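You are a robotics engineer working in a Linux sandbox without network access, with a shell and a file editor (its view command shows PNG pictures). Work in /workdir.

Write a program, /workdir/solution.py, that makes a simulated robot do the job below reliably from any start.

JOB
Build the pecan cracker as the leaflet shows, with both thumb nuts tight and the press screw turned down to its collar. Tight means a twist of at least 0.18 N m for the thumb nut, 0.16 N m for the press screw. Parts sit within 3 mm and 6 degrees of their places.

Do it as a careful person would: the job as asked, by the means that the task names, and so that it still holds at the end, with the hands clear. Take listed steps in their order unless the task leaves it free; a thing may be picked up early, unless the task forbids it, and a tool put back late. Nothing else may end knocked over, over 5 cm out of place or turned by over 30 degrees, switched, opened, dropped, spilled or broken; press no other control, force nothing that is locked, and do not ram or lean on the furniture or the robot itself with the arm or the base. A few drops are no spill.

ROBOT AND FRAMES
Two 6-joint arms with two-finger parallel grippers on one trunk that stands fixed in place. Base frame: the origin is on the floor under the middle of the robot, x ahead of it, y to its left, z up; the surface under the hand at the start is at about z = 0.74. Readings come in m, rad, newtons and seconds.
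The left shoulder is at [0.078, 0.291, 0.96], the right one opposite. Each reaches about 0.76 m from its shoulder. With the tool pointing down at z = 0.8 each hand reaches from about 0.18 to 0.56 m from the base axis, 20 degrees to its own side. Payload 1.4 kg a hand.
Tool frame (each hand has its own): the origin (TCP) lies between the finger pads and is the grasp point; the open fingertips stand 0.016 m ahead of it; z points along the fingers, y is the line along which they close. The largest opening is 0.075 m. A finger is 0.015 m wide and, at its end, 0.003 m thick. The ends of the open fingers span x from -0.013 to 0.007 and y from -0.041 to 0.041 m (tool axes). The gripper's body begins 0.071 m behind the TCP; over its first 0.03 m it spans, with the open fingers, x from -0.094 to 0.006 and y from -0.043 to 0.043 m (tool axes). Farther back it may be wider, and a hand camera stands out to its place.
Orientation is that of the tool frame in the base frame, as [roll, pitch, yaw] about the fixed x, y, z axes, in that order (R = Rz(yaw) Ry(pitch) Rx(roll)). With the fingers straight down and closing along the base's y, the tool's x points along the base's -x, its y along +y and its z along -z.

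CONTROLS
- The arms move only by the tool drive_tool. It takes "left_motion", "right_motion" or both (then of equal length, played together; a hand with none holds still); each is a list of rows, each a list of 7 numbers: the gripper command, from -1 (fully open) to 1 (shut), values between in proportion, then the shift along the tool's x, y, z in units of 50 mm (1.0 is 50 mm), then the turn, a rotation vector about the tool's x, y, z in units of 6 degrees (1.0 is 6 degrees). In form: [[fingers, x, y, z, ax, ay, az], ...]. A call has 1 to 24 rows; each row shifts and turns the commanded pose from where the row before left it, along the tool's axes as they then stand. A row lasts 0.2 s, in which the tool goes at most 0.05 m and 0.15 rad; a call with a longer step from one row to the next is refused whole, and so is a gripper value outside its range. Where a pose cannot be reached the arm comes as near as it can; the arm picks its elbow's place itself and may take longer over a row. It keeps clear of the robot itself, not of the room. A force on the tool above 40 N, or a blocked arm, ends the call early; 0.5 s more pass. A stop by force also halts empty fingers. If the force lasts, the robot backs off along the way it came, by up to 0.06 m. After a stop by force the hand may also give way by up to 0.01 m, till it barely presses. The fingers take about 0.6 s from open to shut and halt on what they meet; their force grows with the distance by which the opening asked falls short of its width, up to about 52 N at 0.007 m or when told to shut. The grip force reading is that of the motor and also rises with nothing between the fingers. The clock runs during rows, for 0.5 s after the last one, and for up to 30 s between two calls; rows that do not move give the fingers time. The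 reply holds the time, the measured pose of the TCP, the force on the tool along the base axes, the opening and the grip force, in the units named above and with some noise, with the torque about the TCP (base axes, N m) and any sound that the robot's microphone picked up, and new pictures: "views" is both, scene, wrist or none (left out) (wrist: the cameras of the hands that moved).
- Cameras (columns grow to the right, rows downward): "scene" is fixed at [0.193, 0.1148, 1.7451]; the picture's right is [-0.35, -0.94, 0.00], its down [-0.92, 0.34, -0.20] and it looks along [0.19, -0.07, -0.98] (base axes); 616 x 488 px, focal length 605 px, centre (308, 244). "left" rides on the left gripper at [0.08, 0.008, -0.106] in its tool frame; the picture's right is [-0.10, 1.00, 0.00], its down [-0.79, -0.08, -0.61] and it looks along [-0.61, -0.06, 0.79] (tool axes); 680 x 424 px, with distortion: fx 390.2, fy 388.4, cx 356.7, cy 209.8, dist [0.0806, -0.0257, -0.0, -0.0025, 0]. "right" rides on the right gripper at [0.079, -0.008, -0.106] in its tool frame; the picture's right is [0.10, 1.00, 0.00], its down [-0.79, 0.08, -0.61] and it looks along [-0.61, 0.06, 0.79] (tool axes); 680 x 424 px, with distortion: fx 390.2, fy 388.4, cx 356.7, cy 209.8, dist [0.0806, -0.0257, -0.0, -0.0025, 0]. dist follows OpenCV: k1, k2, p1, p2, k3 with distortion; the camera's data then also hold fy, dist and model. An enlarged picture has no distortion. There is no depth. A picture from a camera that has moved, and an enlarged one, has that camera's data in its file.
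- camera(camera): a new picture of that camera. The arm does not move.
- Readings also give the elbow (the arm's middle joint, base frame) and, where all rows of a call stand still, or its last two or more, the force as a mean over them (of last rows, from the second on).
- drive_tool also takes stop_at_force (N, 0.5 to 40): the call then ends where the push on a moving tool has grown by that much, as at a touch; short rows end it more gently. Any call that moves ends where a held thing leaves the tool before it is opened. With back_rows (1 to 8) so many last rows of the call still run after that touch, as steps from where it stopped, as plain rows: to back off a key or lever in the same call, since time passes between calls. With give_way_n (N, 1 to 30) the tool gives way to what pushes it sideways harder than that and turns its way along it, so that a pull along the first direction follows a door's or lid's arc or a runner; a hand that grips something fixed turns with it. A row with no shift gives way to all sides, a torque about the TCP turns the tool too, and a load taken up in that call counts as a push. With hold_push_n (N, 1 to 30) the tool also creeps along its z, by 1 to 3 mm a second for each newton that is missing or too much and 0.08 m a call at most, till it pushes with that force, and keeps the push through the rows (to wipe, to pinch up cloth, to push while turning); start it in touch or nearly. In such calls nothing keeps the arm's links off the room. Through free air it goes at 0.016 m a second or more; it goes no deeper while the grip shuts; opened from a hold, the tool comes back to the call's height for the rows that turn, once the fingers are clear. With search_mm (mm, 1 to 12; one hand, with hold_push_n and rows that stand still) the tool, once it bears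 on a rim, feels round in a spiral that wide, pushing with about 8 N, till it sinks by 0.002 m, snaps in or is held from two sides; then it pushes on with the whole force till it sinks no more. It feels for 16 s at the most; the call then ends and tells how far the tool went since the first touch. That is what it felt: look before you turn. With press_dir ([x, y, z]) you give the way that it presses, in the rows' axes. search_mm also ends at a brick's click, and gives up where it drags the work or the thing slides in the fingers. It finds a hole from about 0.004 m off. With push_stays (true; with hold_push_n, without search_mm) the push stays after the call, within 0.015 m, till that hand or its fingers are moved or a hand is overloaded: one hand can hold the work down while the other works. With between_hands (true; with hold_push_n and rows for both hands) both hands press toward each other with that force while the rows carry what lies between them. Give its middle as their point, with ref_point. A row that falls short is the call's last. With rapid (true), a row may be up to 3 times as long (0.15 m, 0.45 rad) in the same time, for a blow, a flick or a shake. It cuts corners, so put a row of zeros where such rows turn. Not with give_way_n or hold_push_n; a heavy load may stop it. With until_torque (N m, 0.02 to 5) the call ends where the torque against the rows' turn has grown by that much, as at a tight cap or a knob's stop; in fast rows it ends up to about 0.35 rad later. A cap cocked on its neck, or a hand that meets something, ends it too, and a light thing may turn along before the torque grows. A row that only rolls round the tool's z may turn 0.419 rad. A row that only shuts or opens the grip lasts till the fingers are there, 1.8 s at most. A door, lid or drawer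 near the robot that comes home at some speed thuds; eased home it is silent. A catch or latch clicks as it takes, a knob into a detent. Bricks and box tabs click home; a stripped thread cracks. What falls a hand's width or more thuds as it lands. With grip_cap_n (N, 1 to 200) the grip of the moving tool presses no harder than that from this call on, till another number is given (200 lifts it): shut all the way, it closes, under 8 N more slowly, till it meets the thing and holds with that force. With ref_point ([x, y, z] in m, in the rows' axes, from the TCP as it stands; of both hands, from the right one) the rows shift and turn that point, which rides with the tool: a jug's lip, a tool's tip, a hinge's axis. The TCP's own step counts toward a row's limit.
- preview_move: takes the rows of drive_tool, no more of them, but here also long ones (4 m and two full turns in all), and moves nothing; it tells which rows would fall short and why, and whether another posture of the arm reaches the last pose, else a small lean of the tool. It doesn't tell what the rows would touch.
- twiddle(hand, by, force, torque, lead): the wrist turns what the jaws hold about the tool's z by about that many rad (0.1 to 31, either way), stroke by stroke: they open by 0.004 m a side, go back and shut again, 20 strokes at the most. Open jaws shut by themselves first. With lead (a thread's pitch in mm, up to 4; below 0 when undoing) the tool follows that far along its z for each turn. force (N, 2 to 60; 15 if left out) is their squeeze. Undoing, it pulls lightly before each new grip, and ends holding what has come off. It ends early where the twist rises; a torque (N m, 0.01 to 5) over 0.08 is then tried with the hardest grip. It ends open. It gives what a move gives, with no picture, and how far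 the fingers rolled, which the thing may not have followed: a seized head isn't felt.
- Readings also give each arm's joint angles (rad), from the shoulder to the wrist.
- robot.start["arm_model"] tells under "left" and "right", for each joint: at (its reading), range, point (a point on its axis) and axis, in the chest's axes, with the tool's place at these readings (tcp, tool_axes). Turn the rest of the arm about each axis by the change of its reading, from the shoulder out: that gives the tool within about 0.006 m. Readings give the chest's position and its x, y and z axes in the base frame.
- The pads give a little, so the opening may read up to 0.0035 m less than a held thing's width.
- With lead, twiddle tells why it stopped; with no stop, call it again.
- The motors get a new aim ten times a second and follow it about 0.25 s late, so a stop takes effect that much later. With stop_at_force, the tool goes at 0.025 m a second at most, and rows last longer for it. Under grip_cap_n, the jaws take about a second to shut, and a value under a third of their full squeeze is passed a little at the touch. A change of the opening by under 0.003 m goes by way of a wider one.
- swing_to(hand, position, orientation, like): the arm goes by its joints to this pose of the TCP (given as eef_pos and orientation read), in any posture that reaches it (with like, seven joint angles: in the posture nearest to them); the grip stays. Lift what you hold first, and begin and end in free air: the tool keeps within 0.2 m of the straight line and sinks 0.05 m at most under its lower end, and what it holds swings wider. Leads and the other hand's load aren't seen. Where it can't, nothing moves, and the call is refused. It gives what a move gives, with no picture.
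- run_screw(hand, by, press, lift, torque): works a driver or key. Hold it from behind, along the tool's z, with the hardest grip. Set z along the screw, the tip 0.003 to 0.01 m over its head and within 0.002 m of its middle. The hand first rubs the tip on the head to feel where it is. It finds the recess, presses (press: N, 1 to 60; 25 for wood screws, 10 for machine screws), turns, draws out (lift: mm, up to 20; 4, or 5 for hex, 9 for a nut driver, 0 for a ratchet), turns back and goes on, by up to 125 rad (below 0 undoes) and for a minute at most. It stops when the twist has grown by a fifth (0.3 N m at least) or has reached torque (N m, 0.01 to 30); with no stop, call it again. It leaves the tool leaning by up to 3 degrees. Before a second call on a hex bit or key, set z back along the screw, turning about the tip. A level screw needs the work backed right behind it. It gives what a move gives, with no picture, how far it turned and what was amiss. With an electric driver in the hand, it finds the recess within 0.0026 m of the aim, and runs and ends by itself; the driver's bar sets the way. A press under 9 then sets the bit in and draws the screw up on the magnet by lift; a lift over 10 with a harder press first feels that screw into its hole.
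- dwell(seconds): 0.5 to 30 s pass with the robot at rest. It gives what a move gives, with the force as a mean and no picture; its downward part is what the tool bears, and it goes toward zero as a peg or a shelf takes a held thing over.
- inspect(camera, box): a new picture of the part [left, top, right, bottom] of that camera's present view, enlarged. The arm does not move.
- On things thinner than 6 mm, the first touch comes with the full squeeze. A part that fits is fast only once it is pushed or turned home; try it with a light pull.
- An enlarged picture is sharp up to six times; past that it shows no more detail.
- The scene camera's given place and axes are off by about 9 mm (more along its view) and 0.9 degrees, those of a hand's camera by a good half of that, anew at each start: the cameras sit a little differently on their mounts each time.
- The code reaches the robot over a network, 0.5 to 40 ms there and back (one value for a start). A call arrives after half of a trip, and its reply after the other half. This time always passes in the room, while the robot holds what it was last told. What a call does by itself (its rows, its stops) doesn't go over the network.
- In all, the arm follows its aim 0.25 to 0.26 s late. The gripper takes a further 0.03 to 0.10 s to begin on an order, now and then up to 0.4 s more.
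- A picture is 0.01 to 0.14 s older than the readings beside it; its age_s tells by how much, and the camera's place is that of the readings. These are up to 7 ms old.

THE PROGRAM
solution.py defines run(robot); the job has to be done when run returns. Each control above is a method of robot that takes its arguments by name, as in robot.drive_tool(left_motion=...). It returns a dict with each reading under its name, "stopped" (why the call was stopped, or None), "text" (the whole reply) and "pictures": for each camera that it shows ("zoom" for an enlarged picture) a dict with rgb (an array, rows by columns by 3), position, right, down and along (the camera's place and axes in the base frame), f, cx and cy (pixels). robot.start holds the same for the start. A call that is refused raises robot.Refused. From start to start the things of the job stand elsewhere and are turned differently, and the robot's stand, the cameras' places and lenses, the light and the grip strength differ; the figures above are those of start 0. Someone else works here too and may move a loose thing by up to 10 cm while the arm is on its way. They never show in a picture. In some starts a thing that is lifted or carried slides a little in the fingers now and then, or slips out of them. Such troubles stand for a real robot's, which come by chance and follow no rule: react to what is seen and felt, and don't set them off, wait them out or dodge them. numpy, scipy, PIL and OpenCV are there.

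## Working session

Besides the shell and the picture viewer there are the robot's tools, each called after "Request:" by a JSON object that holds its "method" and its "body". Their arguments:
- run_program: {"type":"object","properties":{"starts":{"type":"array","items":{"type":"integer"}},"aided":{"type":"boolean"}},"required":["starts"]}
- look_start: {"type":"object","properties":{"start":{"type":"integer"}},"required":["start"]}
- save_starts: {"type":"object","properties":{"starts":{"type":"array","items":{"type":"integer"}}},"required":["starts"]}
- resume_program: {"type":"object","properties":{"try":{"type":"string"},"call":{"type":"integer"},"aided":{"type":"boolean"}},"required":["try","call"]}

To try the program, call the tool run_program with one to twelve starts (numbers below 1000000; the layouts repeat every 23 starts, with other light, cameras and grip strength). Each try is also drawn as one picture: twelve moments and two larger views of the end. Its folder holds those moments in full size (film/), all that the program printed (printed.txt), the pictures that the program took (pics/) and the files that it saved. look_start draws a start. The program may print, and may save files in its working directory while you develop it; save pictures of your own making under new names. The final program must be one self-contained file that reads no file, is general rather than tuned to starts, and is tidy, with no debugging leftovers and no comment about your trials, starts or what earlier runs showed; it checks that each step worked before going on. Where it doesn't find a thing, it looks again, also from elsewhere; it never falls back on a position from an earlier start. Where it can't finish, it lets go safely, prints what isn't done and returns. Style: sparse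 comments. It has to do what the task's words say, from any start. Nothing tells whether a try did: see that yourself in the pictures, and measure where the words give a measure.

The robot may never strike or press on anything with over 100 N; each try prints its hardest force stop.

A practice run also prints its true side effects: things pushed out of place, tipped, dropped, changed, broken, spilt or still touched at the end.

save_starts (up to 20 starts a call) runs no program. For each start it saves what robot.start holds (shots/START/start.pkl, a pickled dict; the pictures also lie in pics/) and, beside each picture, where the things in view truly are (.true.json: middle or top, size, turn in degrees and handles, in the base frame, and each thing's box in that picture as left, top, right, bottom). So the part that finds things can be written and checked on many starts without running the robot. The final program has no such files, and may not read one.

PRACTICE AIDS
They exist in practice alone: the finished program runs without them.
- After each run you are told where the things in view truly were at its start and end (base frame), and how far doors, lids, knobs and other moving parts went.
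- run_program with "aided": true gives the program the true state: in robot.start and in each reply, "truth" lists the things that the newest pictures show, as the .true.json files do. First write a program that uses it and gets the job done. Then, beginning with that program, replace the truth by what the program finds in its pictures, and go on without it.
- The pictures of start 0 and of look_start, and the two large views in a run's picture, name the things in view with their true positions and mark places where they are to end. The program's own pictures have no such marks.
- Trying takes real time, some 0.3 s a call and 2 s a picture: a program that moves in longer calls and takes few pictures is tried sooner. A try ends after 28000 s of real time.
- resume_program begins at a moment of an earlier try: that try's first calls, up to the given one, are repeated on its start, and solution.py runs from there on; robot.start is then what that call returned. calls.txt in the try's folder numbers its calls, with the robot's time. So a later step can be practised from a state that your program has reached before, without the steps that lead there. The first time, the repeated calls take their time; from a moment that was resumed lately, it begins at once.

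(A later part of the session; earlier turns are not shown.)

View /tmp/a.png

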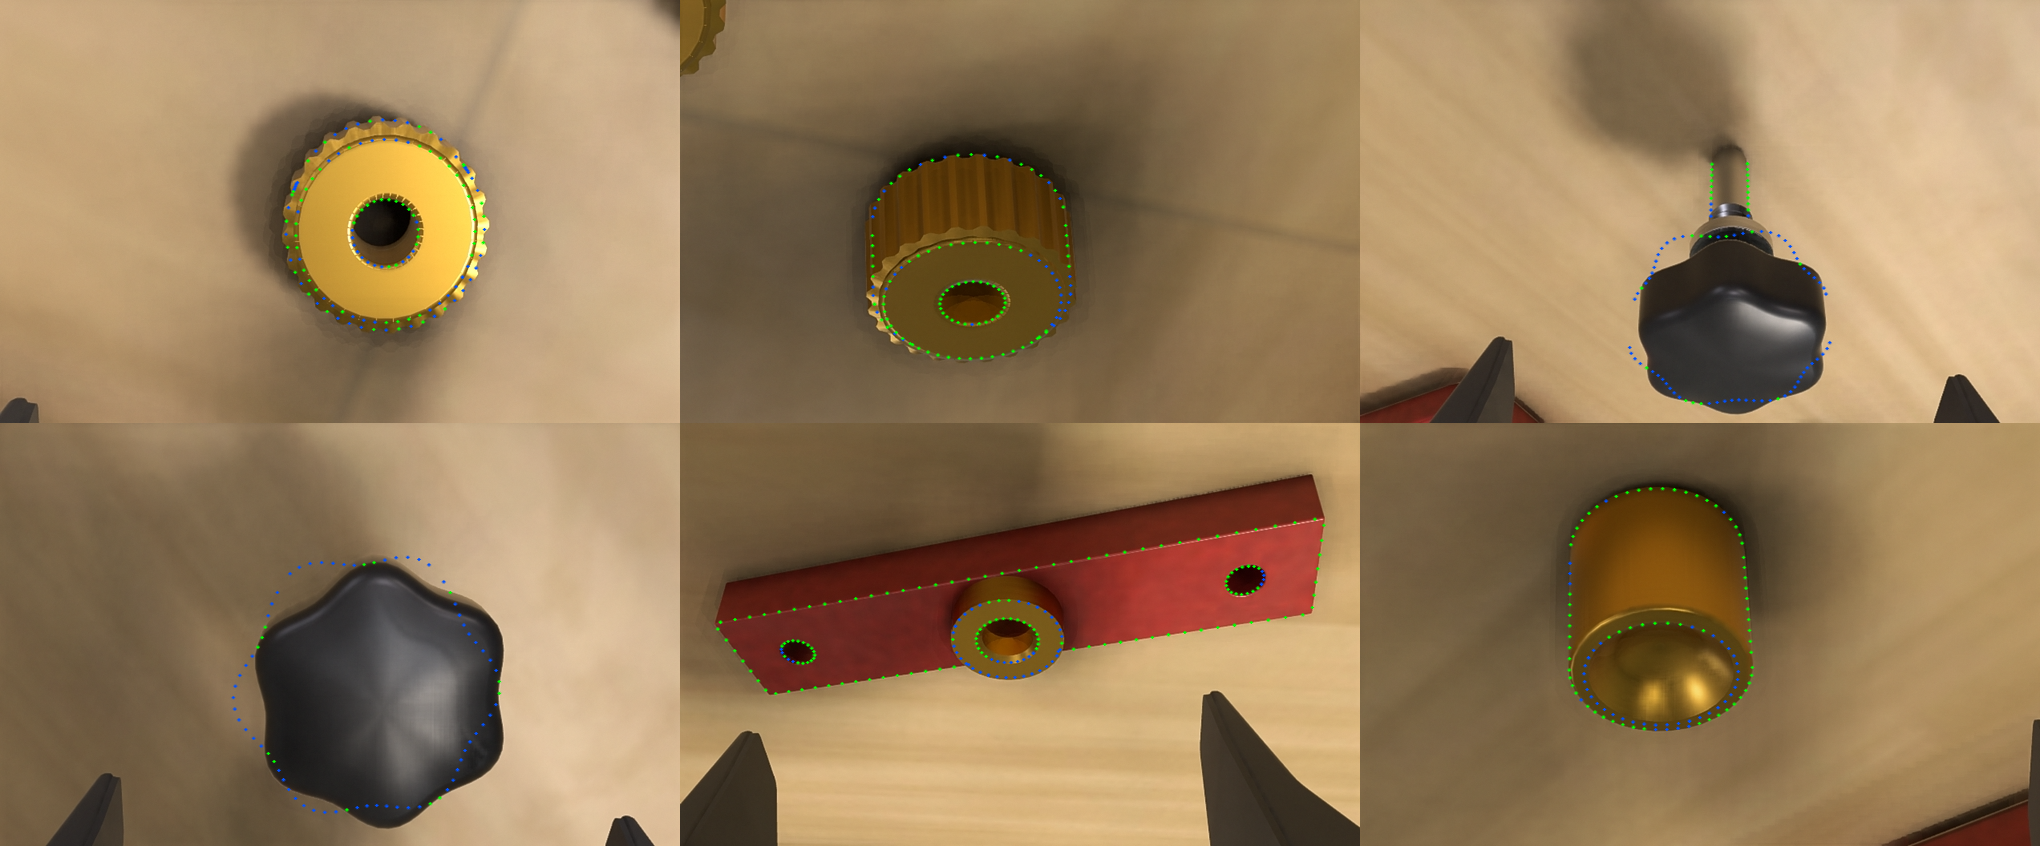

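```bash
cd /workdir; ls; ls dev runs; cat dev/a_math.py; cat dev/mk.sh
```

```text
dev
pics
runs
shots
solution.py
start0
dev:
a_math.py
b_view.py
cal.pkl
dbg.py
e1.py
e2.py
e3.py
e4.py
e5.py
kin0.py
lib0.py
lib1.py
mk.sh
mont.py
plot.py
t1.py
t10.py
t11.py
t12.py
t13.py
t14.py
t2.py
t3.py
t4.py
t5.py
t6.py
t7.py
t8.py
t9.py
vis0.py
ws.py

runs:
002_start0
003_start0
004_start0
005_start3
005_start9
006_start3
007_start3
008_start3
"""Builds the pecan cracker: anvil cup, bridge, two thumb nuts, press screw."""
import math

import cv2
import numpy as np
from scipy.spatial.transform import Rotation

rad = np.radians
norm = np.linalg.norm
UP = np.array([0.0, 0.0, 1.0])
DOWN = np.diag([-1.0, 1.0, -1.0])


class Trouble(Exception):
    """A step did not come out as it should."""


# ---------------------------------------------------------------- rigid motions

def rot(v):
    x, y, z = v
    a = math.sqrt(x * x + y * y + z * z)
    K = np.array([[0, -z, y], [z, 0, -x], [-y, x, 0.0]])
    if a < 1e-9:
        return np.eye(3) + K
    return np.eye(3) + math.sin(a) / a * K + (1 - math.cos(a)) / a ** 2 * K @ K


def rotvec(R):
    return Rotation.from_matrix(R).as_rotvec()


def rz(a):
    return rot([0, 0, a])


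def rigid(R=np.eye(3), p=(0, 0, 0)):
    T = np.eye(4)
    T[:3, :3], T[:3, 3] = R, p
    return T


def shift(x=0.0, y=0.0, z=0.0):
    return rigid(p=(x, y, z))


def inv(T):
    return rigid(T[:3, :3].T, -T[:3, :3].T @ T[:3, 3])


def apply(T, X):
    return np.asarray(X, float) @ T[:3, :3].T + T[:3, 3]


def twist(x):
    return rigid(rot(x[3:]), x[:3])


def untwist(T):
    return np.r_[T[:3, 3], rotvec(T[:3, :3])]


def gap(A, B):
    """Shift and turn that lead from pose B to pose A, in the room's axes."""
    return np.r_[A[:3, 3] - B[:3, 3], rotvec(A[:3, :3] @ B[:3, :3].T)]


def wrap(a, period=2 * np.pi):
    return (a + period / 2) % period - period / 2


def yaw_of(T):
    return math.atan2(T[1, 0], T[0, 0])


def tilt_of(T):
    return math.acos(np.clip(T[2, 2], -1, 1))


def hand_axes(heading, pitch=0.0, side=0.0):
    """Fingers down, the camera facing `heading`; pitch swings the fingers that way."""
    return rz(heading) @ rot([0, -pitch, 0]) @ rot([side, 0, 0]) @ DOWN


class Chain:
    """Kinematics of one arm, from the model that the robot gives."""
    JOINTS = [0, 1, 3, 4, 5, 6]
    SQUARE = np.array([0, 0, np.pi / 2, 0, np.pi / 2, 0])

    def __init__(self, model, chest):
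        pick = self.JOINTS
        self.at = np.array(model['at'])[pick]
        self.limits = np.array(model['range'])[pick]
        self.points = apply(chest, np.array(model['point'])[pick])
        axes = np.array(model['axis'])[pick] @ chest[:3, :3].T
        self.axes = axes / norm(axes, axis=1, keepdims=True)
        u, _, v = np.linalg.svd(np.array(model['tool_axes']).T)
        self.tool = chest @ rigid(u @ v, model['tcp'])
        self.square = tool, axes, points = self.frames(self.SQUARE)
        self.wrist = apply(inv(tool), points[5] + axes[5] * (axes[5] @ (points[4] - points[5])))

    def frames(self, q):
        R, t = np.eye(3), np.zeros(3)
        axes, points = np.empty((6, 3)), np.empty((6, 3))
        for i in range(6):
            axes[i], points[i] = R @ self.axes[i], R @ self.points[i] + t
            R = R @ rot(self.axes[i] * (q[i] - self.at[i]))
            t = points[i] - R @ self.points[i]
        return rigid(R, t) @ self.tool, axes, points

    def fk(self, q):
        return self.frames(q)[0]

    def jacobian(self, q, point=None):
        T, axes, points = self.frames(q)
        return np.vstack([np.cross(axes, (T[:3, 3] if point is None else point) - points).T, axes.T])

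    def ik(self, T, margin=0.0):
        """The elbow-up joint angles for a tool pose, or None."""
        tool, axes, points = self.square
        foot = points[0]
        wrist = apply(T, self.wrist) - foot
        bearing = math.atan2(wrist[1], wrist[0])
        R = rz(-bearing) @ T[:3, :3] @ tool[:3, :3].T
        pitch, side, spin = math.atan2(-R[2, 0], R[0, 0]), math.asin(np.clip(R[1, 0], -1, 1)), math.atan2(-R[1, 2], R[1, 1])
        shoulder, elbow, knuckle, middle = (complex(p[0] - foot[0], p[2] - foot[2])
                                            for p in (*points[1:4], apply(tool, self.wrist)))
        upper, fore = elbow - shoulder, knuckle - elbow
        span = complex(norm(wrist[:2]), wrist[2]) - (middle - knuckle) * np.exp(-1j * pitch) - shoulder
        bend = (abs(span) ** 2 + abs(upper) ** 2 - abs(fore) ** 2) / (2 * abs(span) * abs(upper))
        if abs(bend) > 0.998:
            return None
        first = span / abs(span) * abs(upper) * np.exp(1j * math.acos(bend))
        a, b = -np.angle(first / upper), -np.angle((span - first) / fore)
        turns = [bearing * axes[0, 2], a, b - a, wrap(pitch - b), side * axes[4, 2], spin * axes[5, 0]]
        q = self.SQUARE + turns
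        inside = (q > self.limits[:, 0] + margin) & (q < self.limits[:, 1] - margin)
        return q if inside.all() else None

#!/bin/bash
cd /workdir/dev; cat "$@" > ../solution.py
```

```bash
cd /workdir; cat dev/b_view.py
```

```text
# ---------------------------------------------------------------- pictures

RED, WARM, YELLOW, LIGHT, ANY = range(5)


def tints(rgb):
    """Three hues that do not change in shadow, and the brightness."""
    r, g, b = rgb[..., 0], rgb[..., 1], rgb[..., 2]
    total = r + g + b + 15
    return np.stack([(r - g) / total, (r - b) / total, (g - b) / total, 0.25 * np.log(total)], -1)


def disc(n):
    return cv2.getStructuringElement(cv2.MORPH_ELLIPSE, (n, n))


def grow(mask, n):
    return cv2.dilate(mask.astype(np.uint8), disc(n)) > 0


class View:
    """One picture with its lens; `stated` is the camera's pose as the robot reads it."""

    def __init__(self, picture):
        self.img = picture['rgb'].astype(np.float32)
        self.h, self.w = self.img.shape[:2]
        self.f = np.array([picture['f'], picture.get('fy', picture['f'])])
        self.c = np.array([picture['cx'], picture['cy']]) - 0.5
        self.dist = np.array(picture.get('dist', np.zeros(5)), float)
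        u, _, v = np.linalg.svd(np.array([picture['right'], picture['down'], picture['along']]).T)
        self.stated = rigid(u @ v, picture['position'])
        self.hidden = np.zeros((self.h, self.w), bool)

    def project(self, X):
        X = np.asarray(X, float)
        z = np.maximum(X[..., 2], 1e-3)
        x, y = X[..., 0] / z, X[..., 1] / z
        k1, k2, p1, p2, _ = self.dist
        r = np.minimum(x * x + y * y, 1.8)
        k = 1 + k1 * r + k2 * r * r
        return np.stack([x * k + 2 * p1 * x * y + p2 * (r + 2 * x * x),
                         y * k + p1 * (r + 2 * y * y) + 2 * p2 * x * y], -1) * self.f + self.c

    def rays(self, uv):
        uv = np.asarray(uv, float)
        X = np.concatenate([(uv - self.c) / self.f, np.ones(uv.shape[:-1] + (1,))], -1)
        for _ in range(6):
            X[..., :2] += (uv - self.project(X)) / self.f
        return X

    def inside(self, uv, border=3):
        return np.all((uv >= border) & (uv <= np.array([self.w, self.h]) - 1 - border), -1)

    def open_at(self, uv):
        i = np.clip(np.round(uv).astype(int), 0, [self.w - 1, self.h - 1])
        return self.inside(uv) & ~self.hidden[i[..., 1], i[..., 0]]

    def sample(self, uv, img=None):
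        uv = uv.astype(np.float32)
        return cv2.remap(self.img if img is None else img, uv[..., 0], uv[..., 1],
                         cv2.INTER_LINEAR, borderMode=cv2.BORDER_REPLICATE)


# ---------------------------------------------------------------- shapes of the parts

def arc(centre, r, n, start=0.0, end=2 * np.pi):
    a = start + (end - start) * (np.arange(n) + 0.5) / n
    out = np.c_[np.cos(a), np.sin(a), np.zeros(n)]
    return np.asarray(centre) + np.reshape(r, (-1, 1)) * out, out


def segment(a, b, n):
    return np.asarray(a) + np.outer((np.arange(n) + 0.5) / n, np.subtract(b, a))


class Outline:
    """Points on the edges that a shape shows to an eye, with the colour step to expect outward."""

    def __init__(self, eye, fine):
        self.eye, self.fine, self.rows = eye, fine, []

    def add(self, X, out, along, kind, sign, weight=1.0, side=0):
        X = np.asarray(X, float)
        out = np.broadcast_to(out, X.shape)
        facing = np.sum((self.eye - X) * out, 1) - 0.005
        rows = np.c_[X, out, np.broadcast_to(along, X.shape), np.tile([kind, sign, weight], (len(X), 1))]
        self.rows.append(rows[side * facing >= 0])

    def level(self, X, out, *how, **more):
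        self.add(X, out, np.cross(UP, out), *how, **more)

    def ring(self, centre, r, n, *how, **more):
        self.level(*arc(centre, r, n), *how, **more)

    def flanks(self, centre, r, z0, z1, n, *how):
        d = self.eye[:2] - centre[:2]
        if norm(d) > 2 * r:
            for s in (-1, 1):
                out = rz(math.atan2(d[1], d[0]) + s * math.acos(r / norm(d)))[:, 0]
                foot = np.r_[centre[:2], 0] + r * out
                self.add(segment(foot + z0 * UP, foot + z1 * UP, n), out, UP, *how)

    def rectangle(self, a, b, corner, z, n, *how, **more):
        for s in (-1, 1):
            self.level(segment([corner - a, s * b, z], [a - corner, s * b, z], n), [0, s, 0], *how, **more)
            self.level(segment([s * a, corner - b, z], [s * a, b - corner, z], max(6, int(n * b / a))),
                       [s, 0, 0], *how, **more)
        for k, (sx, sy) in enumerate([(1, 1), (-1, 1), (-1, -1), (1, -1)] if corner else []):
            self.level(*arc([sx * (a - corner), sy * (b - corner), z], corner, 6, k * np.pi / 2, (k + 1) * np.pi / 2),
                       *how, **more)


def crosses(X, eye, solid, pad):
    """Which lines from X to the eye pass through an upright can (x, r, z0, z1) or box (a, b, z0, z1)."""
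    form, p, q, z0, z1 = solid
    d = eye - X
    d = np.where(np.abs(d) < 1e-7, 1e-7, d)
    low, high = np.array([-p - pad, -q - pad, z0 - pad]), np.array([p + pad, q + pad, z1 + pad])
    axes = slice(0, 3) if form == 'box' else slice(2, 3)
    ta, tb = ((low - X) / d)[:, axes], ((high - X) / d)[:, axes]
    t0, t1 = np.maximum(np.minimum(ta, tb).max(1), 0), np.minimum(np.maximum(ta, tb).min(1), 1)
    if form == 'box':
        return t1 > t0
    o = X[:, :2] - [p, 0]
    t = np.clip(-np.sum(o * d[:, :2], 1) / np.sum(d[:, :2] ** 2, 1), t0, t1)
    return (t1 > t0) & (norm(o + t[:, None] * d[:, :2], axis=1) < q + pad)


class Base:
    name, radius, height = 'base', 0.1, 0.117
    PLATE, POST, SHOULDER = 0.018, 0.06, 0.0905
    solids = [('box', 0.09, 0.04, 0, 0.016)] + [
        solid for x in (-POST, POST) for solid in (('can', x, 0.0075, 0.018, 0.0905), ('can', x, 0.004, 0.09, 0.1165))]

    @staticmethod
    def outline(o):
        o.rectangle(0.0945, 0.0435, 0.016, 0.0161, 36, RED, -1, side=-1)
        for x in (-Base.POST, Base.POST):
            c = np.array([x, 0, 0])
            o.ring(c + Base.SHOULDER * UP, 0.0074, 24, WARM, 1)
            o.flanks(c, 0.0038, 0.107, 0.115, 6, WARM, 1)
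            o.ring(c + Base.height * UP, 0.003, 14, WARM, 1, side=-1)
            if o.fine:
                o.flanks(c, 0.0074, 0.025, 0.087, 12, ANY, 0, 0.5)
                o.ring(c + 0.0182 * UP, 0.0074, 14, ANY, 0, 0.5, side=1)
        if o.fine:
            o.ring(0.025 * UP, 0.021, 48, LIGHT, -1, 0.7)
            o.ring(0.025 * UP, 0.0159, 40, LIGHT, 1, 0.7)


G = dict(cr=.014, ch=.0252, ci=.0118, cz=.026, cb=.001, bl=.077, bw=.015, bh=.016, hr=.0045, ur=.014, uz=.024, ui=.008,
         nr=.0136, nz=.0155, nf=.0122, nh=.017, ni=.0045, nb=.003,
         kr=.022, ka=.0015, kz=.072, kb=.058, sr=.005, sz=.027, lr=.011, lz=.04)


class Cup:
    name, radius, height = 'anvil cup', 0.014, 0.026
    solids = [('can', 0, 0.014, 0, 0.0255)]

    @staticmethod
    def outline(o):
        o.ring(G['ch'] * UP, G['cr'], 48, YELLOW, -1, side=-1)
        o.ring(G['cb'] * UP, G['cr'], 48, YELLOW, -1, side=1)
        o.flanks(np.zeros(3), G['cr'], 0.002, 0.024, 10, YELLOW, -1)
        if o.fine:
            o.ring(G['cz'] * UP, G['ci'], 40, ANY, 0, 0.7)


class Bridge:
    name, radius, height = 'bridge', 0.078, 0.024
    BAR = 0.016
    solids = [('box', 0.077, 0.015, 0, BAR), ('can', 0, 0.014, BAR, 0.024)]

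    @staticmethod
    def outline(o):
        o.rectangle(G['bl'], G['bw'], 0, G['bh'], 36, RED, -1, side=-1)
        o.ring(G['uz'] * UP, G['ur'], 36, YELLOW, -1, side=-1)
        for x in (-Base.POST, Base.POST):
            o.ring([x, 0, G['bh']], G['hr'], 20, LIGHT, 1)
        if o.fine:
            o.rectangle(G['bl'], G['bw'], 0, G['bh'], 36, ANY, 0, 0.7, side=1)
            o.ring(G['uz'] * UP, G['ur'], 36, ANY, 0, side=1)
            o.ring(G['uz'] * UP, G['ui'], 28, ANY, 0, 0.7)


class Nut:
    name, radius, height = 'thumb nut', 0.014, 0.017
    solids = [('can', 0, 0.0136, 0.003, 0.0165)]

    @staticmethod
    def outline(o):
        o.ring(G['nz'] * UP, G['nr'], 48, YELLOW, -1, 0.6, side=-1)
        o.ring(G['nb'] * UP, G['nr'], 48, YELLOW, -1, 0.6, side=1)
        o.flanks(np.zeros(3), G['nr'], 0.004, 0.015, 6, YELLOW, -1, 0.6)
        o.ring(G['nh'] * UP, G['ni'], 28, LIGHT, 1)
        if o.fine:
            o.ring(G['nh'] * UP, G['nf'], 48, ANY, 0)


class Screw:
    name, radius, height = 'press screw', 0.0235, 0.075
    solids = [('can', 0, 0.02, 0.058, 0.072), ('can', 0, 0.011, 0.038, 0.058), ('can', 0, 0.005, 0, 0.038)]

    @staticmethod
    def outline(o):
        a = 2 * np.pi * (np.arange(72) + 0.5) / 72
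        r, slope = G['kr'] + G['ka'] * np.cos(6 * a), -6 * G['ka'] * np.sin(6 * a)
        for z, side in ((G['kz'], -1), (G['kb'], 1)):
            X, out = arc(z * UP, r, 72)
            out = out * r[:, None] - np.cross(UP, out) * slope[:, None]
            o.level(X, out / norm(out, axis=1, keepdims=True), LIGHT, 1, side=side)
        if o.fine:
            o.flanks(np.zeros(3), G['sr'], 0.002, G['sz'], 10, ANY, 0, 0.7)


class Edges:
    """The visible edge points of some placed shapes, as seen from `eye`, in their common frame."""

    def __init__(self, shapes, eye, fine, blockers=()):
        rows = []
        for i, (shape, pose) in enumerate(shapes):
            o = Outline(apply(inv(pose), eye), fine)
            shape.outline(o)
            r = np.vstack(o.rows)
            r[:, :3], r[:, 3:6], r[:, 6:9] = apply(pose, r[:, :3]), r[:, 3:6] @ pose[:3, :3].T, r[:, 6:9] @ pose[:3, :3].T
            for k, (other, where) in enumerate([*shapes, *blockers]):
                back = inv(where)
                for solid in other.solids:
                    r = r[~crosses(apply(back, r[:, :3]), apply(back, eye), solid, 0.001 if k >= len(shapes) else -0.0005)]
            rows.append(np.c_[r, np.full(len(r), i)])
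        r = np.vstack(rows)
        self.X, self.out, self.along = r[:, :3], r[:, 3:6], r[:, 6:9]
        self.kind, self.sign, self.weight, self.owner = r[:, 9].astype(int), r[:, 10], r[:, 11], r[:, 12].astype(int)

    def in_picture(self, view, M):
        P, R = apply(M, self.X), M[:3, :3]
        uv = view.project(P)
        t = view.project(P + 1e-4 * self.along @ R.T) - uv
        t /= norm(t, axis=1, keepdims=True) + 1e-12
        n = np.c_[t[:, 1], -t[:, 0]]
        n *= np.sign(np.sum(n * (view.project(P + 1e-4 * self.out @ R.T) - uv), 1))[:, None]
        return uv, n, t, view.open_at(uv) & (P[:, 2] > 0.02)

    def seek(self, view, uv, n, t, reach):
        """How far along each normal the picture's edge lies, and how strong it is."""
        step = max(0.5, reach / 14)
        k, g = int(np.ceil(reach / step)), max(1, round(1 / step))
        s = np.arange(-k - g, k + g + 1) * step
        line = uv[:, None] + s[None, :, None] * n[:, None]
        c = sum(view.sample(line + a * t[:, None]) for a in (-1.5, 0, 1.5)) / 3
        F, s, i = tints(c), s[g:-g], np.arange(len(uv))
        sharp = norm(c[:, 2 * g:] - c[:, :-2 * g], axis=2) / (c.sum(2).mean(1, keepdims=True) + 15)
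        signed = (F[:, 2 * g:] - F[:, :-2 * g])[i, :, np.minimum(self.kind, LIGHT)] * self.sign[:, None]
        v = np.where((self.kind == ANY)[:, None], sharp, signed)
        peak = np.zeros(v.shape, bool)
        peak[:, 1:-1] = (v[:, 1:-1] >= v[:, :-2]) & (v[:, 1:-1] > v[:, 2:])
        j = np.clip(np.argmax(np.where(peak, v * np.exp(-(s / reach) ** 2), 0), 1), 1, len(s) - 2)
        a, b, c = v[i, j - 1], v[i, j], v[i, j + 1]
        off = s[j] + step * np.clip(0.5 * (a - c) / np.minimum(a - 2 * b + c, -1e-9), -0.5, 0.5)
        return off, np.where(peak[i, j], b, 0)


class Fit:
    """Lays the shapes' edges on a picture. M is their pose in the camera's frame."""

    def __init__(self, view, M, shapes, spread, reaches=(10, 6, 4, 3, 2, 2), blockers=(), prior=None):
        prior = M if prior is None else prior
        stiff = np.diag(1 / np.square(spread))
        for reach in reaches:
            near = [(shape, inv(M) @ pose) for shape, pose in blockers]
            edges = Edges(shapes, inv(M)[:3, 3], reach <= 3, near)
            if len(edges.X) < 6:
                self.M, self.score, self.seen, self.info = M, 0.0, 0, np.zeros((6, 6))
                return
            uv, n, t, ok = edges.in_picture(view, M)
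            off, strength = edges.seek(view, uv, n, t, reach)
            found, target = ok & (strength > 0.012), uv + off[:, None] * n
            trust, c = found * edges.weight * np.clip(strength / 0.04, 0, 1), max(0.5, reach / 4)
            for power in (1, 1, 2, 2):
                P = apply(M, edges.X)
                uv = view.project(P)
                miss = np.sum((target - uv) * n, 1)
                pull = np.stack([np.sum((view.project(P + 1e-5 * a) - uv) * n, 1) / 1e-5 for a in M[:3, :3].T], 1)
                J = np.c_[pull, np.cross(edges.X, pull)]
                w = trust / (1 + (miss / c) ** 2) ** power / (2 * c) ** 2
                self.info = J.T @ (J * w[:, None])
                M = M @ twist(np.linalg.solve(self.info + stiff, J.T @ (w * miss) - stiff @ untwist(inv(prior) @ M)))
        self.M, self.edges, self.uv, self.ok, self.hit = M, edges, uv, ok, found & (np.abs(miss) < 1)
        self.miss, self.n, self.w = miss, n, w
        self.seen = int(ok.sum())
        self.score = self.hit.sum() / max(self.seen, 1)


def slide(view, M, shapes, span, blockers=(), blur=2):
    """Slides the shapes over the picture to where their edges fit best."""
    if not hasattr(view, 'slopes'):
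        F = cv2.GaussianBlur(tints(view.img), (0, 0), blur)
        view.slopes = [np.pad(cv2.Sobel(F, -1, *d, scale=blur / 8) * ~view.hidden[..., None], ((1, 1), (1, 1), (0, 0)))
                       for d in ((1, 0), (0, 1))]
    edges = Edges(shapes, inv(M)[:3, 3], False, [(shape, inv(M) @ pose) for shape, pose in blockers])
    if len(edges.X) < 6:
        return M, 0.0
    uv, n, _, _ = edges.in_picture(view, M)
    steps = np.arange(-span, span + 1, blur)
    moves = np.stack(np.meshgrid(steps, steps), -1).reshape(-1, 1, 2)
    at = np.clip(np.round(uv).astype(int) + moves + 1, 0, [view.w + 1, view.h + 1])
    gx, gy = (g[at[..., 1], at[..., 0], edges.kind] for g in view.slopes)
    score = np.clip((gx * n[:, 0] + gy * n[:, 1]) * edges.sign, 0, 0.04) @ edges.weight / (0.04 * edges.weight.sum())
    best, middle = np.argmax(score), uv.mean(0)
    a, b = view.rays(np.array([middle, middle + moves[best, 0]]))
    return rigid(rot(np.cross(a, b) / norm(a) / norm(b))) @ M, score[best]


def finger_mask(view):
    """The gripper's own pixels: dark, grey and joined to the picture's lower edge."""
    img = cv2.GaussianBlur(view.img, (0, 0), 1)
    F = tints(img)
    dark = (img.max(2) < 110) & (F[..., RED] < 0.1) & (F[..., WARM] < 0.14)
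    _, labels = cv2.connectedComponents(cv2.morphologyEx(dark.astype(np.uint8), cv2.MORPH_OPEN, disc(3)))
    return grow(np.isin(labels, [k for k in np.unique(labels[-3:]) if k]), 7)
```

```bash
cd /workdir; cat dev/lib1.py; cat dev/dbg.py; cat dev/plot.py; cat dev/mont.py
```

```text
LOG=[]
def strip(r):
    return {k:v for k,v in r.items() if k not in('pictures','text','arm_model')}
def tilted(az,tilt,roll=0):
    return rz(az)@rotv([0,-tilt,0])@DOWN@rz(roll)
class Dev:
    def __init__(s,robot):
        s.robot=robot; s.r=robot.start; s.n=0
        s.grip={'left':-1,'right':-1}
        s.cmd={h:pose(s.r,h) for h in s.grip}
        s.C={h:Chain(robot.start['arm_model'][h],np.array([0,0,.96])) for h in s.grip}
        s.cam={}
        for h in s.grip:
            if h not in s.r['pictures']: s.r={**s.r,'pictures':{**s.r['pictures'],**robot.camera(camera=h)['pictures']}}
            pc=s.r['pictures'][h]; p,R=pose(s.r,h)
            s.cam[h]=(R.T@(pc['position']-p),R.T@np.array([pc['right'],pc['down'],pc['along']]).T)
        LOG.append(('start',{},{k:v for k,v in s.r.items() if k!='pictures'},s.r['pictures'],dict(s.cmd)))
    def call(s,name,**kw):
        r=getattr(s.robot,name)(**kw); s.n+=1
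        if 'left_eef_pos' in r or 'right_eef_pos' in r: s.r={**s.r,**r}
        s.r['stopped']=r.get('stopped')
        LOG.append((name,kw,strip(s.r),r.get('pictures',{}),dict(s.cmd)))
        return r
    def rows(s,p0,R0,p1,R1,g,v=0.03,w=0.12,n=None):
        rv=logr(R0.T@R1); d=p1-p0
        n=n or max(1,int(np.ceil(max(np.linalg.norm(d)/v,np.linalg.norm(rv)/w))))
        out=[]
        for i in range(n):
            Ri=R0@rotv(rv*i/n)
            out.append([g,*(Ri.T@d/n/0.05),*(rv/n/np.radians(6))])
        return [[float(x) for x in r] for r in out]
    def go(s,h,p,R,v=0.03,w=0.12,still=0,**kw):
        p0,R0=s.cmd[h]; p=np.array(p,float)
        rows=s.rows(p0,R0,p,R,s.grip[h],v,w)+[[s.grip[h],0,0,0,0,0,0]]*still
        s.cmd[h]=(p,R)
        while rows:
            r=s.call('drive_tool',**{h+'_motion':rows[:24]},**kw); rows=rows[24:]
            if r['stopped']: break
        return r
    def swing(s,h,p,R):
        s.cmd[h]=(np.array(p,float),R)
        return s.call('swing_to',hand=h,position=[float(x) for x in p],orientation=[float(x) for x in Rot.from_matrix(R).as_euler('xyz')])
    def reach(s,h,p,R):
        return s.C[h].ik(np.array(p),R,joints(s.r,h),0.05)[1]<1e-4
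    def aim(s,h,pt,R,dist,ray=(0,-.25,1)):
        t,Rc=s.cam[h]; ray=np.array(ray)/np.linalg.norm(ray)
        return np.array(pt)-R@(t+Rc@ray*dist)
    def zoom(s,h,pt,half):
        p,R=pose(s.r,h); t,Rc=s.cam[h]; x=(R@Rc).T@(np.array(pt)-p-R@t)
        u,v=356.7+390*x[0]/x[2],209.8+390*x[1]/x[2]; b=390*half/x[2]
        return s.call('inspect',camera=h,box=[int(max(0,u-b*1.6)),int(max(0,v-b)),int(min(680,u+b*1.6)),int(min(424,v+b))])
    def show(s,h,tag=''):
        r=s.r; p,R=pose(r,h); pc,Rc=s.cmd[h]
        print(s.n,tag,'t',r['clock'],r[h+'_eef_pos'],'dev',np.round((p-pc)*1e3,1),np.round(np.degrees(logr(R@Rc.T)),1),'F',r[h+'_contact_force'],'T',r[h+'_torque'],'w',r[h+'_gripper_width'],r[h+'_gripper_force'],r.get('stopped') or '')
def save():
    pickle.dump(LOG,open('log.pkl','wb'))
def qmeas(C,r,h):
    q=joints(r,h); p,R=pose(r,h); p1,R1=C.fk(q); J=C.jac(q)
    w=np.r_[[1/.00005]*3,[1/.0004]*3]; A=np.vstack([J*w[:,None],np.eye(6)/.0006])
    return q+np.linalg.lstsq(A,np.r_[np.r_[p-p1,logr(R@R1.T)]*w,np.zeros(6)],rcond=None)[0]
import pickle, glob, time
np.set_printoptions(precision=4, suppress=True, linewidth=170)
def overlay(v,fit,scale=1,im=None):
    if im is None: im=cv2.resize(v.img.astype(np.uint8),None,fx=scale,fy=scale,interpolation=cv2.INTER_CUBIC)[...,::-1].copy()
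    if fit is None or not fit.seen: return im
    for u,ok,g in zip(fit.uv,fit.ok,fit.hit):
        if ok: cv2.circle(im,tuple(np.round(((u+.5)*scale-.5)*8).astype(int)),8,(0,255,0) if g else (255,80,0),-1,cv2.LINE_AA,3)
    return im
def load(*names):
    for n in names: exec(open('/workdir/dev/'+n+'.py').read(),globals())
import numpy as np, cv2
COL=[(200,0,0),(0,150,0),(0,0,220),(0,160,200),(160,0,160),(90,90,90),(200,160,0)]
def panel(series,title='',w=620,h=300,dots=True):
    im=np.full((h,w,3),255,np.uint8); xs=np.concatenate([s[0] for s in series]); ys=np.concatenate([s[1] for s in series])
    x0,x1,y0,y1=xs.min(),xs.max()+1e-9,ys.min(),ys.max()+1e-9
    f=lambda x,y:np.c_[45+(np.asarray(x)-x0)/(x1-x0)*(w-55),h-20-(np.asarray(y)-y0)/(y1-y0)*(h-40)].astype(int)
    def ticks(a,b):
        s=10**np.floor(np.log10((b-a)/3)); s*=5 if (b-a)/s>20 else 2 if (b-a)/s>10 else 1
        return np.arange(np.ceil(a/s),np.floor(b/s)+1)*s
    for y in ticks(y0,y1):
        p=f([x0,x1],[y,y]); cv2.line(im,tuple(p[0]),tuple(p[1]),(220,220,220)); cv2.putText(im,'%.4g'%y,(2,p[0,1]+4),0,.38,(0,0,0))
    for x in ticks(x0,x1):
        p=f([x,x],[y0,y1]); cv2.line(im,tuple(p[0]),tuple(p[1]),(220,220,220)); cv2.putText(im,'%.4g'%x,(p[0,0]-8,h-4),0,.38,(0,0,0))
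    for k,s in enumerate(series):
        p=f(s[0],s[1])
        if len(s)<3: cv2.polylines(im,[p],False,COL[k%7],1,cv2.LINE_AA)
        if dots:
            for a in p: cv2.circle(im,tuple(a),2,COL[k%7],-1)
    cv2.putText(im,title,(50,14),0,.5,(0,0,0)); return im
def grid(ims,cols,name='/tmp/a.png'):
    ims=list(ims); h=max(i.shape[0] for i in ims); w=max(i.shape[1] for i in ims)
    ims=[np.pad(i,((0,h-i.shape[0]),(0,w-i.shape[1]),(0,0))) for i in ims]
    ims+=[np.zeros_like(ims[0])]*(-len(ims)%cols)
    cv2.imwrite(name,np.vstack([np.hstack(ims[i:i+cols]) for i in range(0,len(ims),cols)]))
import sys
from PIL import Image, ImageDraw
out=sys.argv[1]; cols=int(sys.argv[2]); sc=float(sys.argv[3]); fs=sys.argv[4:]
ims=[Image.open(f).convert('RGB') for f in fs]
w=int(max(i.width for i in ims)*sc); h=int(max(i.height for i in ims)*sc)
rows=(len(ims)+cols-1)//cols
M=Image.new('RGB',(w*cols,h*rows))
for k,(i,f) in enumerate(zip(ims,fs)):
    i=i.resize((int(i.width*sc),int(i.height*sc)),Image.LANCZOS) if sc!=1 else i
    ImageDraw.Draw(i).text((3,3),f.split('/')[-1],fill=(0,255,255))
    M.paste(i,(k%cols*w,k//cols*h))
M.save(out)
```

```bash
cd /workdir; ls start0/pics runs/004_start0 runs/004_start0/pics | head -100; cat dev/t11.py; cat dev/t10.py | head -120
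```

```text
runs/004_start0:
calls.txt
film
film.png
log.pkl
pics
printed.txt
solution.py

runs/004_start0/pics:
000_left.json
000_left.png
000_right.json
000_right.png
000_scene.json
000_scene.png
004_right.json
004_right.png
006_zoom.json
006_zoom.png
009_right.json
009_right.png
010_zoom.json
010_zoom.png
014_right.json
014_right.png
015_zoom.json
015_zoom.png
019_right.json
019_right.png
020_zoom.json
020_zoom.png
025_left.json
025_left.png
026_zoom.json
026_zoom.png
030_left.json
030_left.png
031_zoom.json
031_zoom.png
034_left.json
034_left.png
036_zoom.json
036_zoom.png
039_left.json
039_left.png
040_zoom.json
040_zoom.png
044_left.json
044_left.png
045_zoom.json
045_zoom.png
049_left.json
049_left.png
050_zoom.json
050_zoom.png
051_scene.json
051_scene.png

start0/pics:
000_left.json
000_left.png
000_right.json
000_right.png
000_scene.json
000_scene.png
exec(open('lib0.py').read()); exec(open('vis0.py').read()); from plot import *
def tips(views):
    top=np.percentile([v.img.mean(2) for v in views],75,axis=0).astype(np.float32)
    dark=(top<.62*np.median(top[60:130,200:500])).astype(np.uint8)
    n,lab=cv2.connectedComponents(dark); m=np.isin(lab,[k for k in np.unique(lab[300:340]) if k])
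    ys,xs=np.nonzero(m[:230]); mid=(xs[ys==ys.max()].min()+xs[ys==ys.max()].max())/2
    out=[]
    for side in (xs<mid,xs>mid):
        y0=ys[side].min(); x0=int(xs[side][ys[side]<y0+3].mean())
        patch=cv2.resize(top[y0-8:y0+12,x0-12:x0+13],None,fx=8,fy=8,interpolation=cv2.INTER_CUBIC)
        cut=(np.median(patch[:32])+np.percentile(patch,3))/2
        yy,xx=np.nonzero(patch<cut); ytop=yy.min()
        out.append([(xx[yy<ytop+24].mean()+.5)/8-.5+x0-12,ytop/8-.5+y0-8])
    return np.array(out),top
ims=[]
for run in ('005_start9','005_start3'):
    L=pickle.load(open(f'../runs/{run}/log.pkl','rb'))
    for h in ('left','right'):
        vs=[View(l[3][h]) for l in L[1:] if h in l[3] and l[2][h+'_gripper_width']>.074]
        for sub in (vs[0:8],vs[8:20],vs[20:]):
            t,top=tips(sub); r=sub[0].rays(t); print(run,h,t.ravel(),np.linalg.norm(r[0]-r[1]))
        for p in t.astype(int): ims.append(cv2.resize(cv2.cvtColor(top[p[1]-8:p[1]+22,p[0]-15:p[0]+15].astype(np.uint8),cv2.COLOR_GRAY2BGR),None,fx=6,fy=6))
grid(ims,8)
exec(open('lib0.py').read()); exec(open('vis0.py').read()); from plot import *
L=pickle.load(open('../runs/005_start3/log.pkl','rb'))
ims=[]
for i,h in ((126,'right'),(123,'right'),(124,'right'),(125,'right')):
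    im=L[i][3][h]['rgb']; im=(255*(im/255.)**.6).astype(np.uint8)
    ims.append(cv2.resize(im[120:,60:620,::-1],None,fx=1.7,fy=1.7,interpolation=cv2.INTER_CUBIC))
grid(ims,2)
```

View /workdir/start0/pics/000_scene.png

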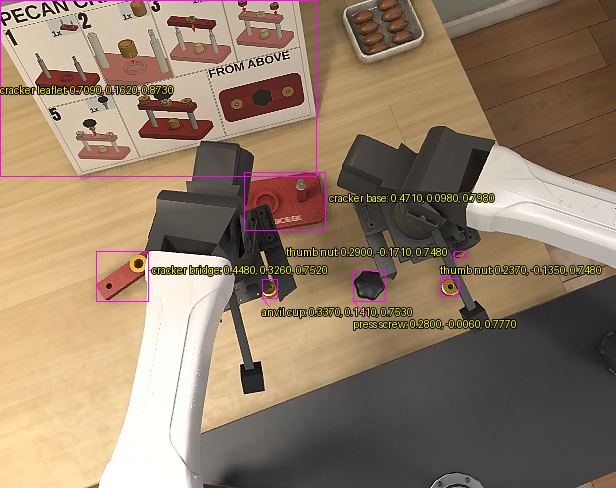

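```bash
cd /workdir/runs/004_start0/pics; python3 ../../../dev/mont.py /tmp/a.png 3 0.75 006_zoom.png 010_zoom.png 015_zoom.png 020_zoom.png 026_zoom.png 031_zoom.png 036_zoom.png 040_zoom.png 045_zoom.png 050_zoom.png 009_right.png 030_left.png
```

```text
(no output)
```

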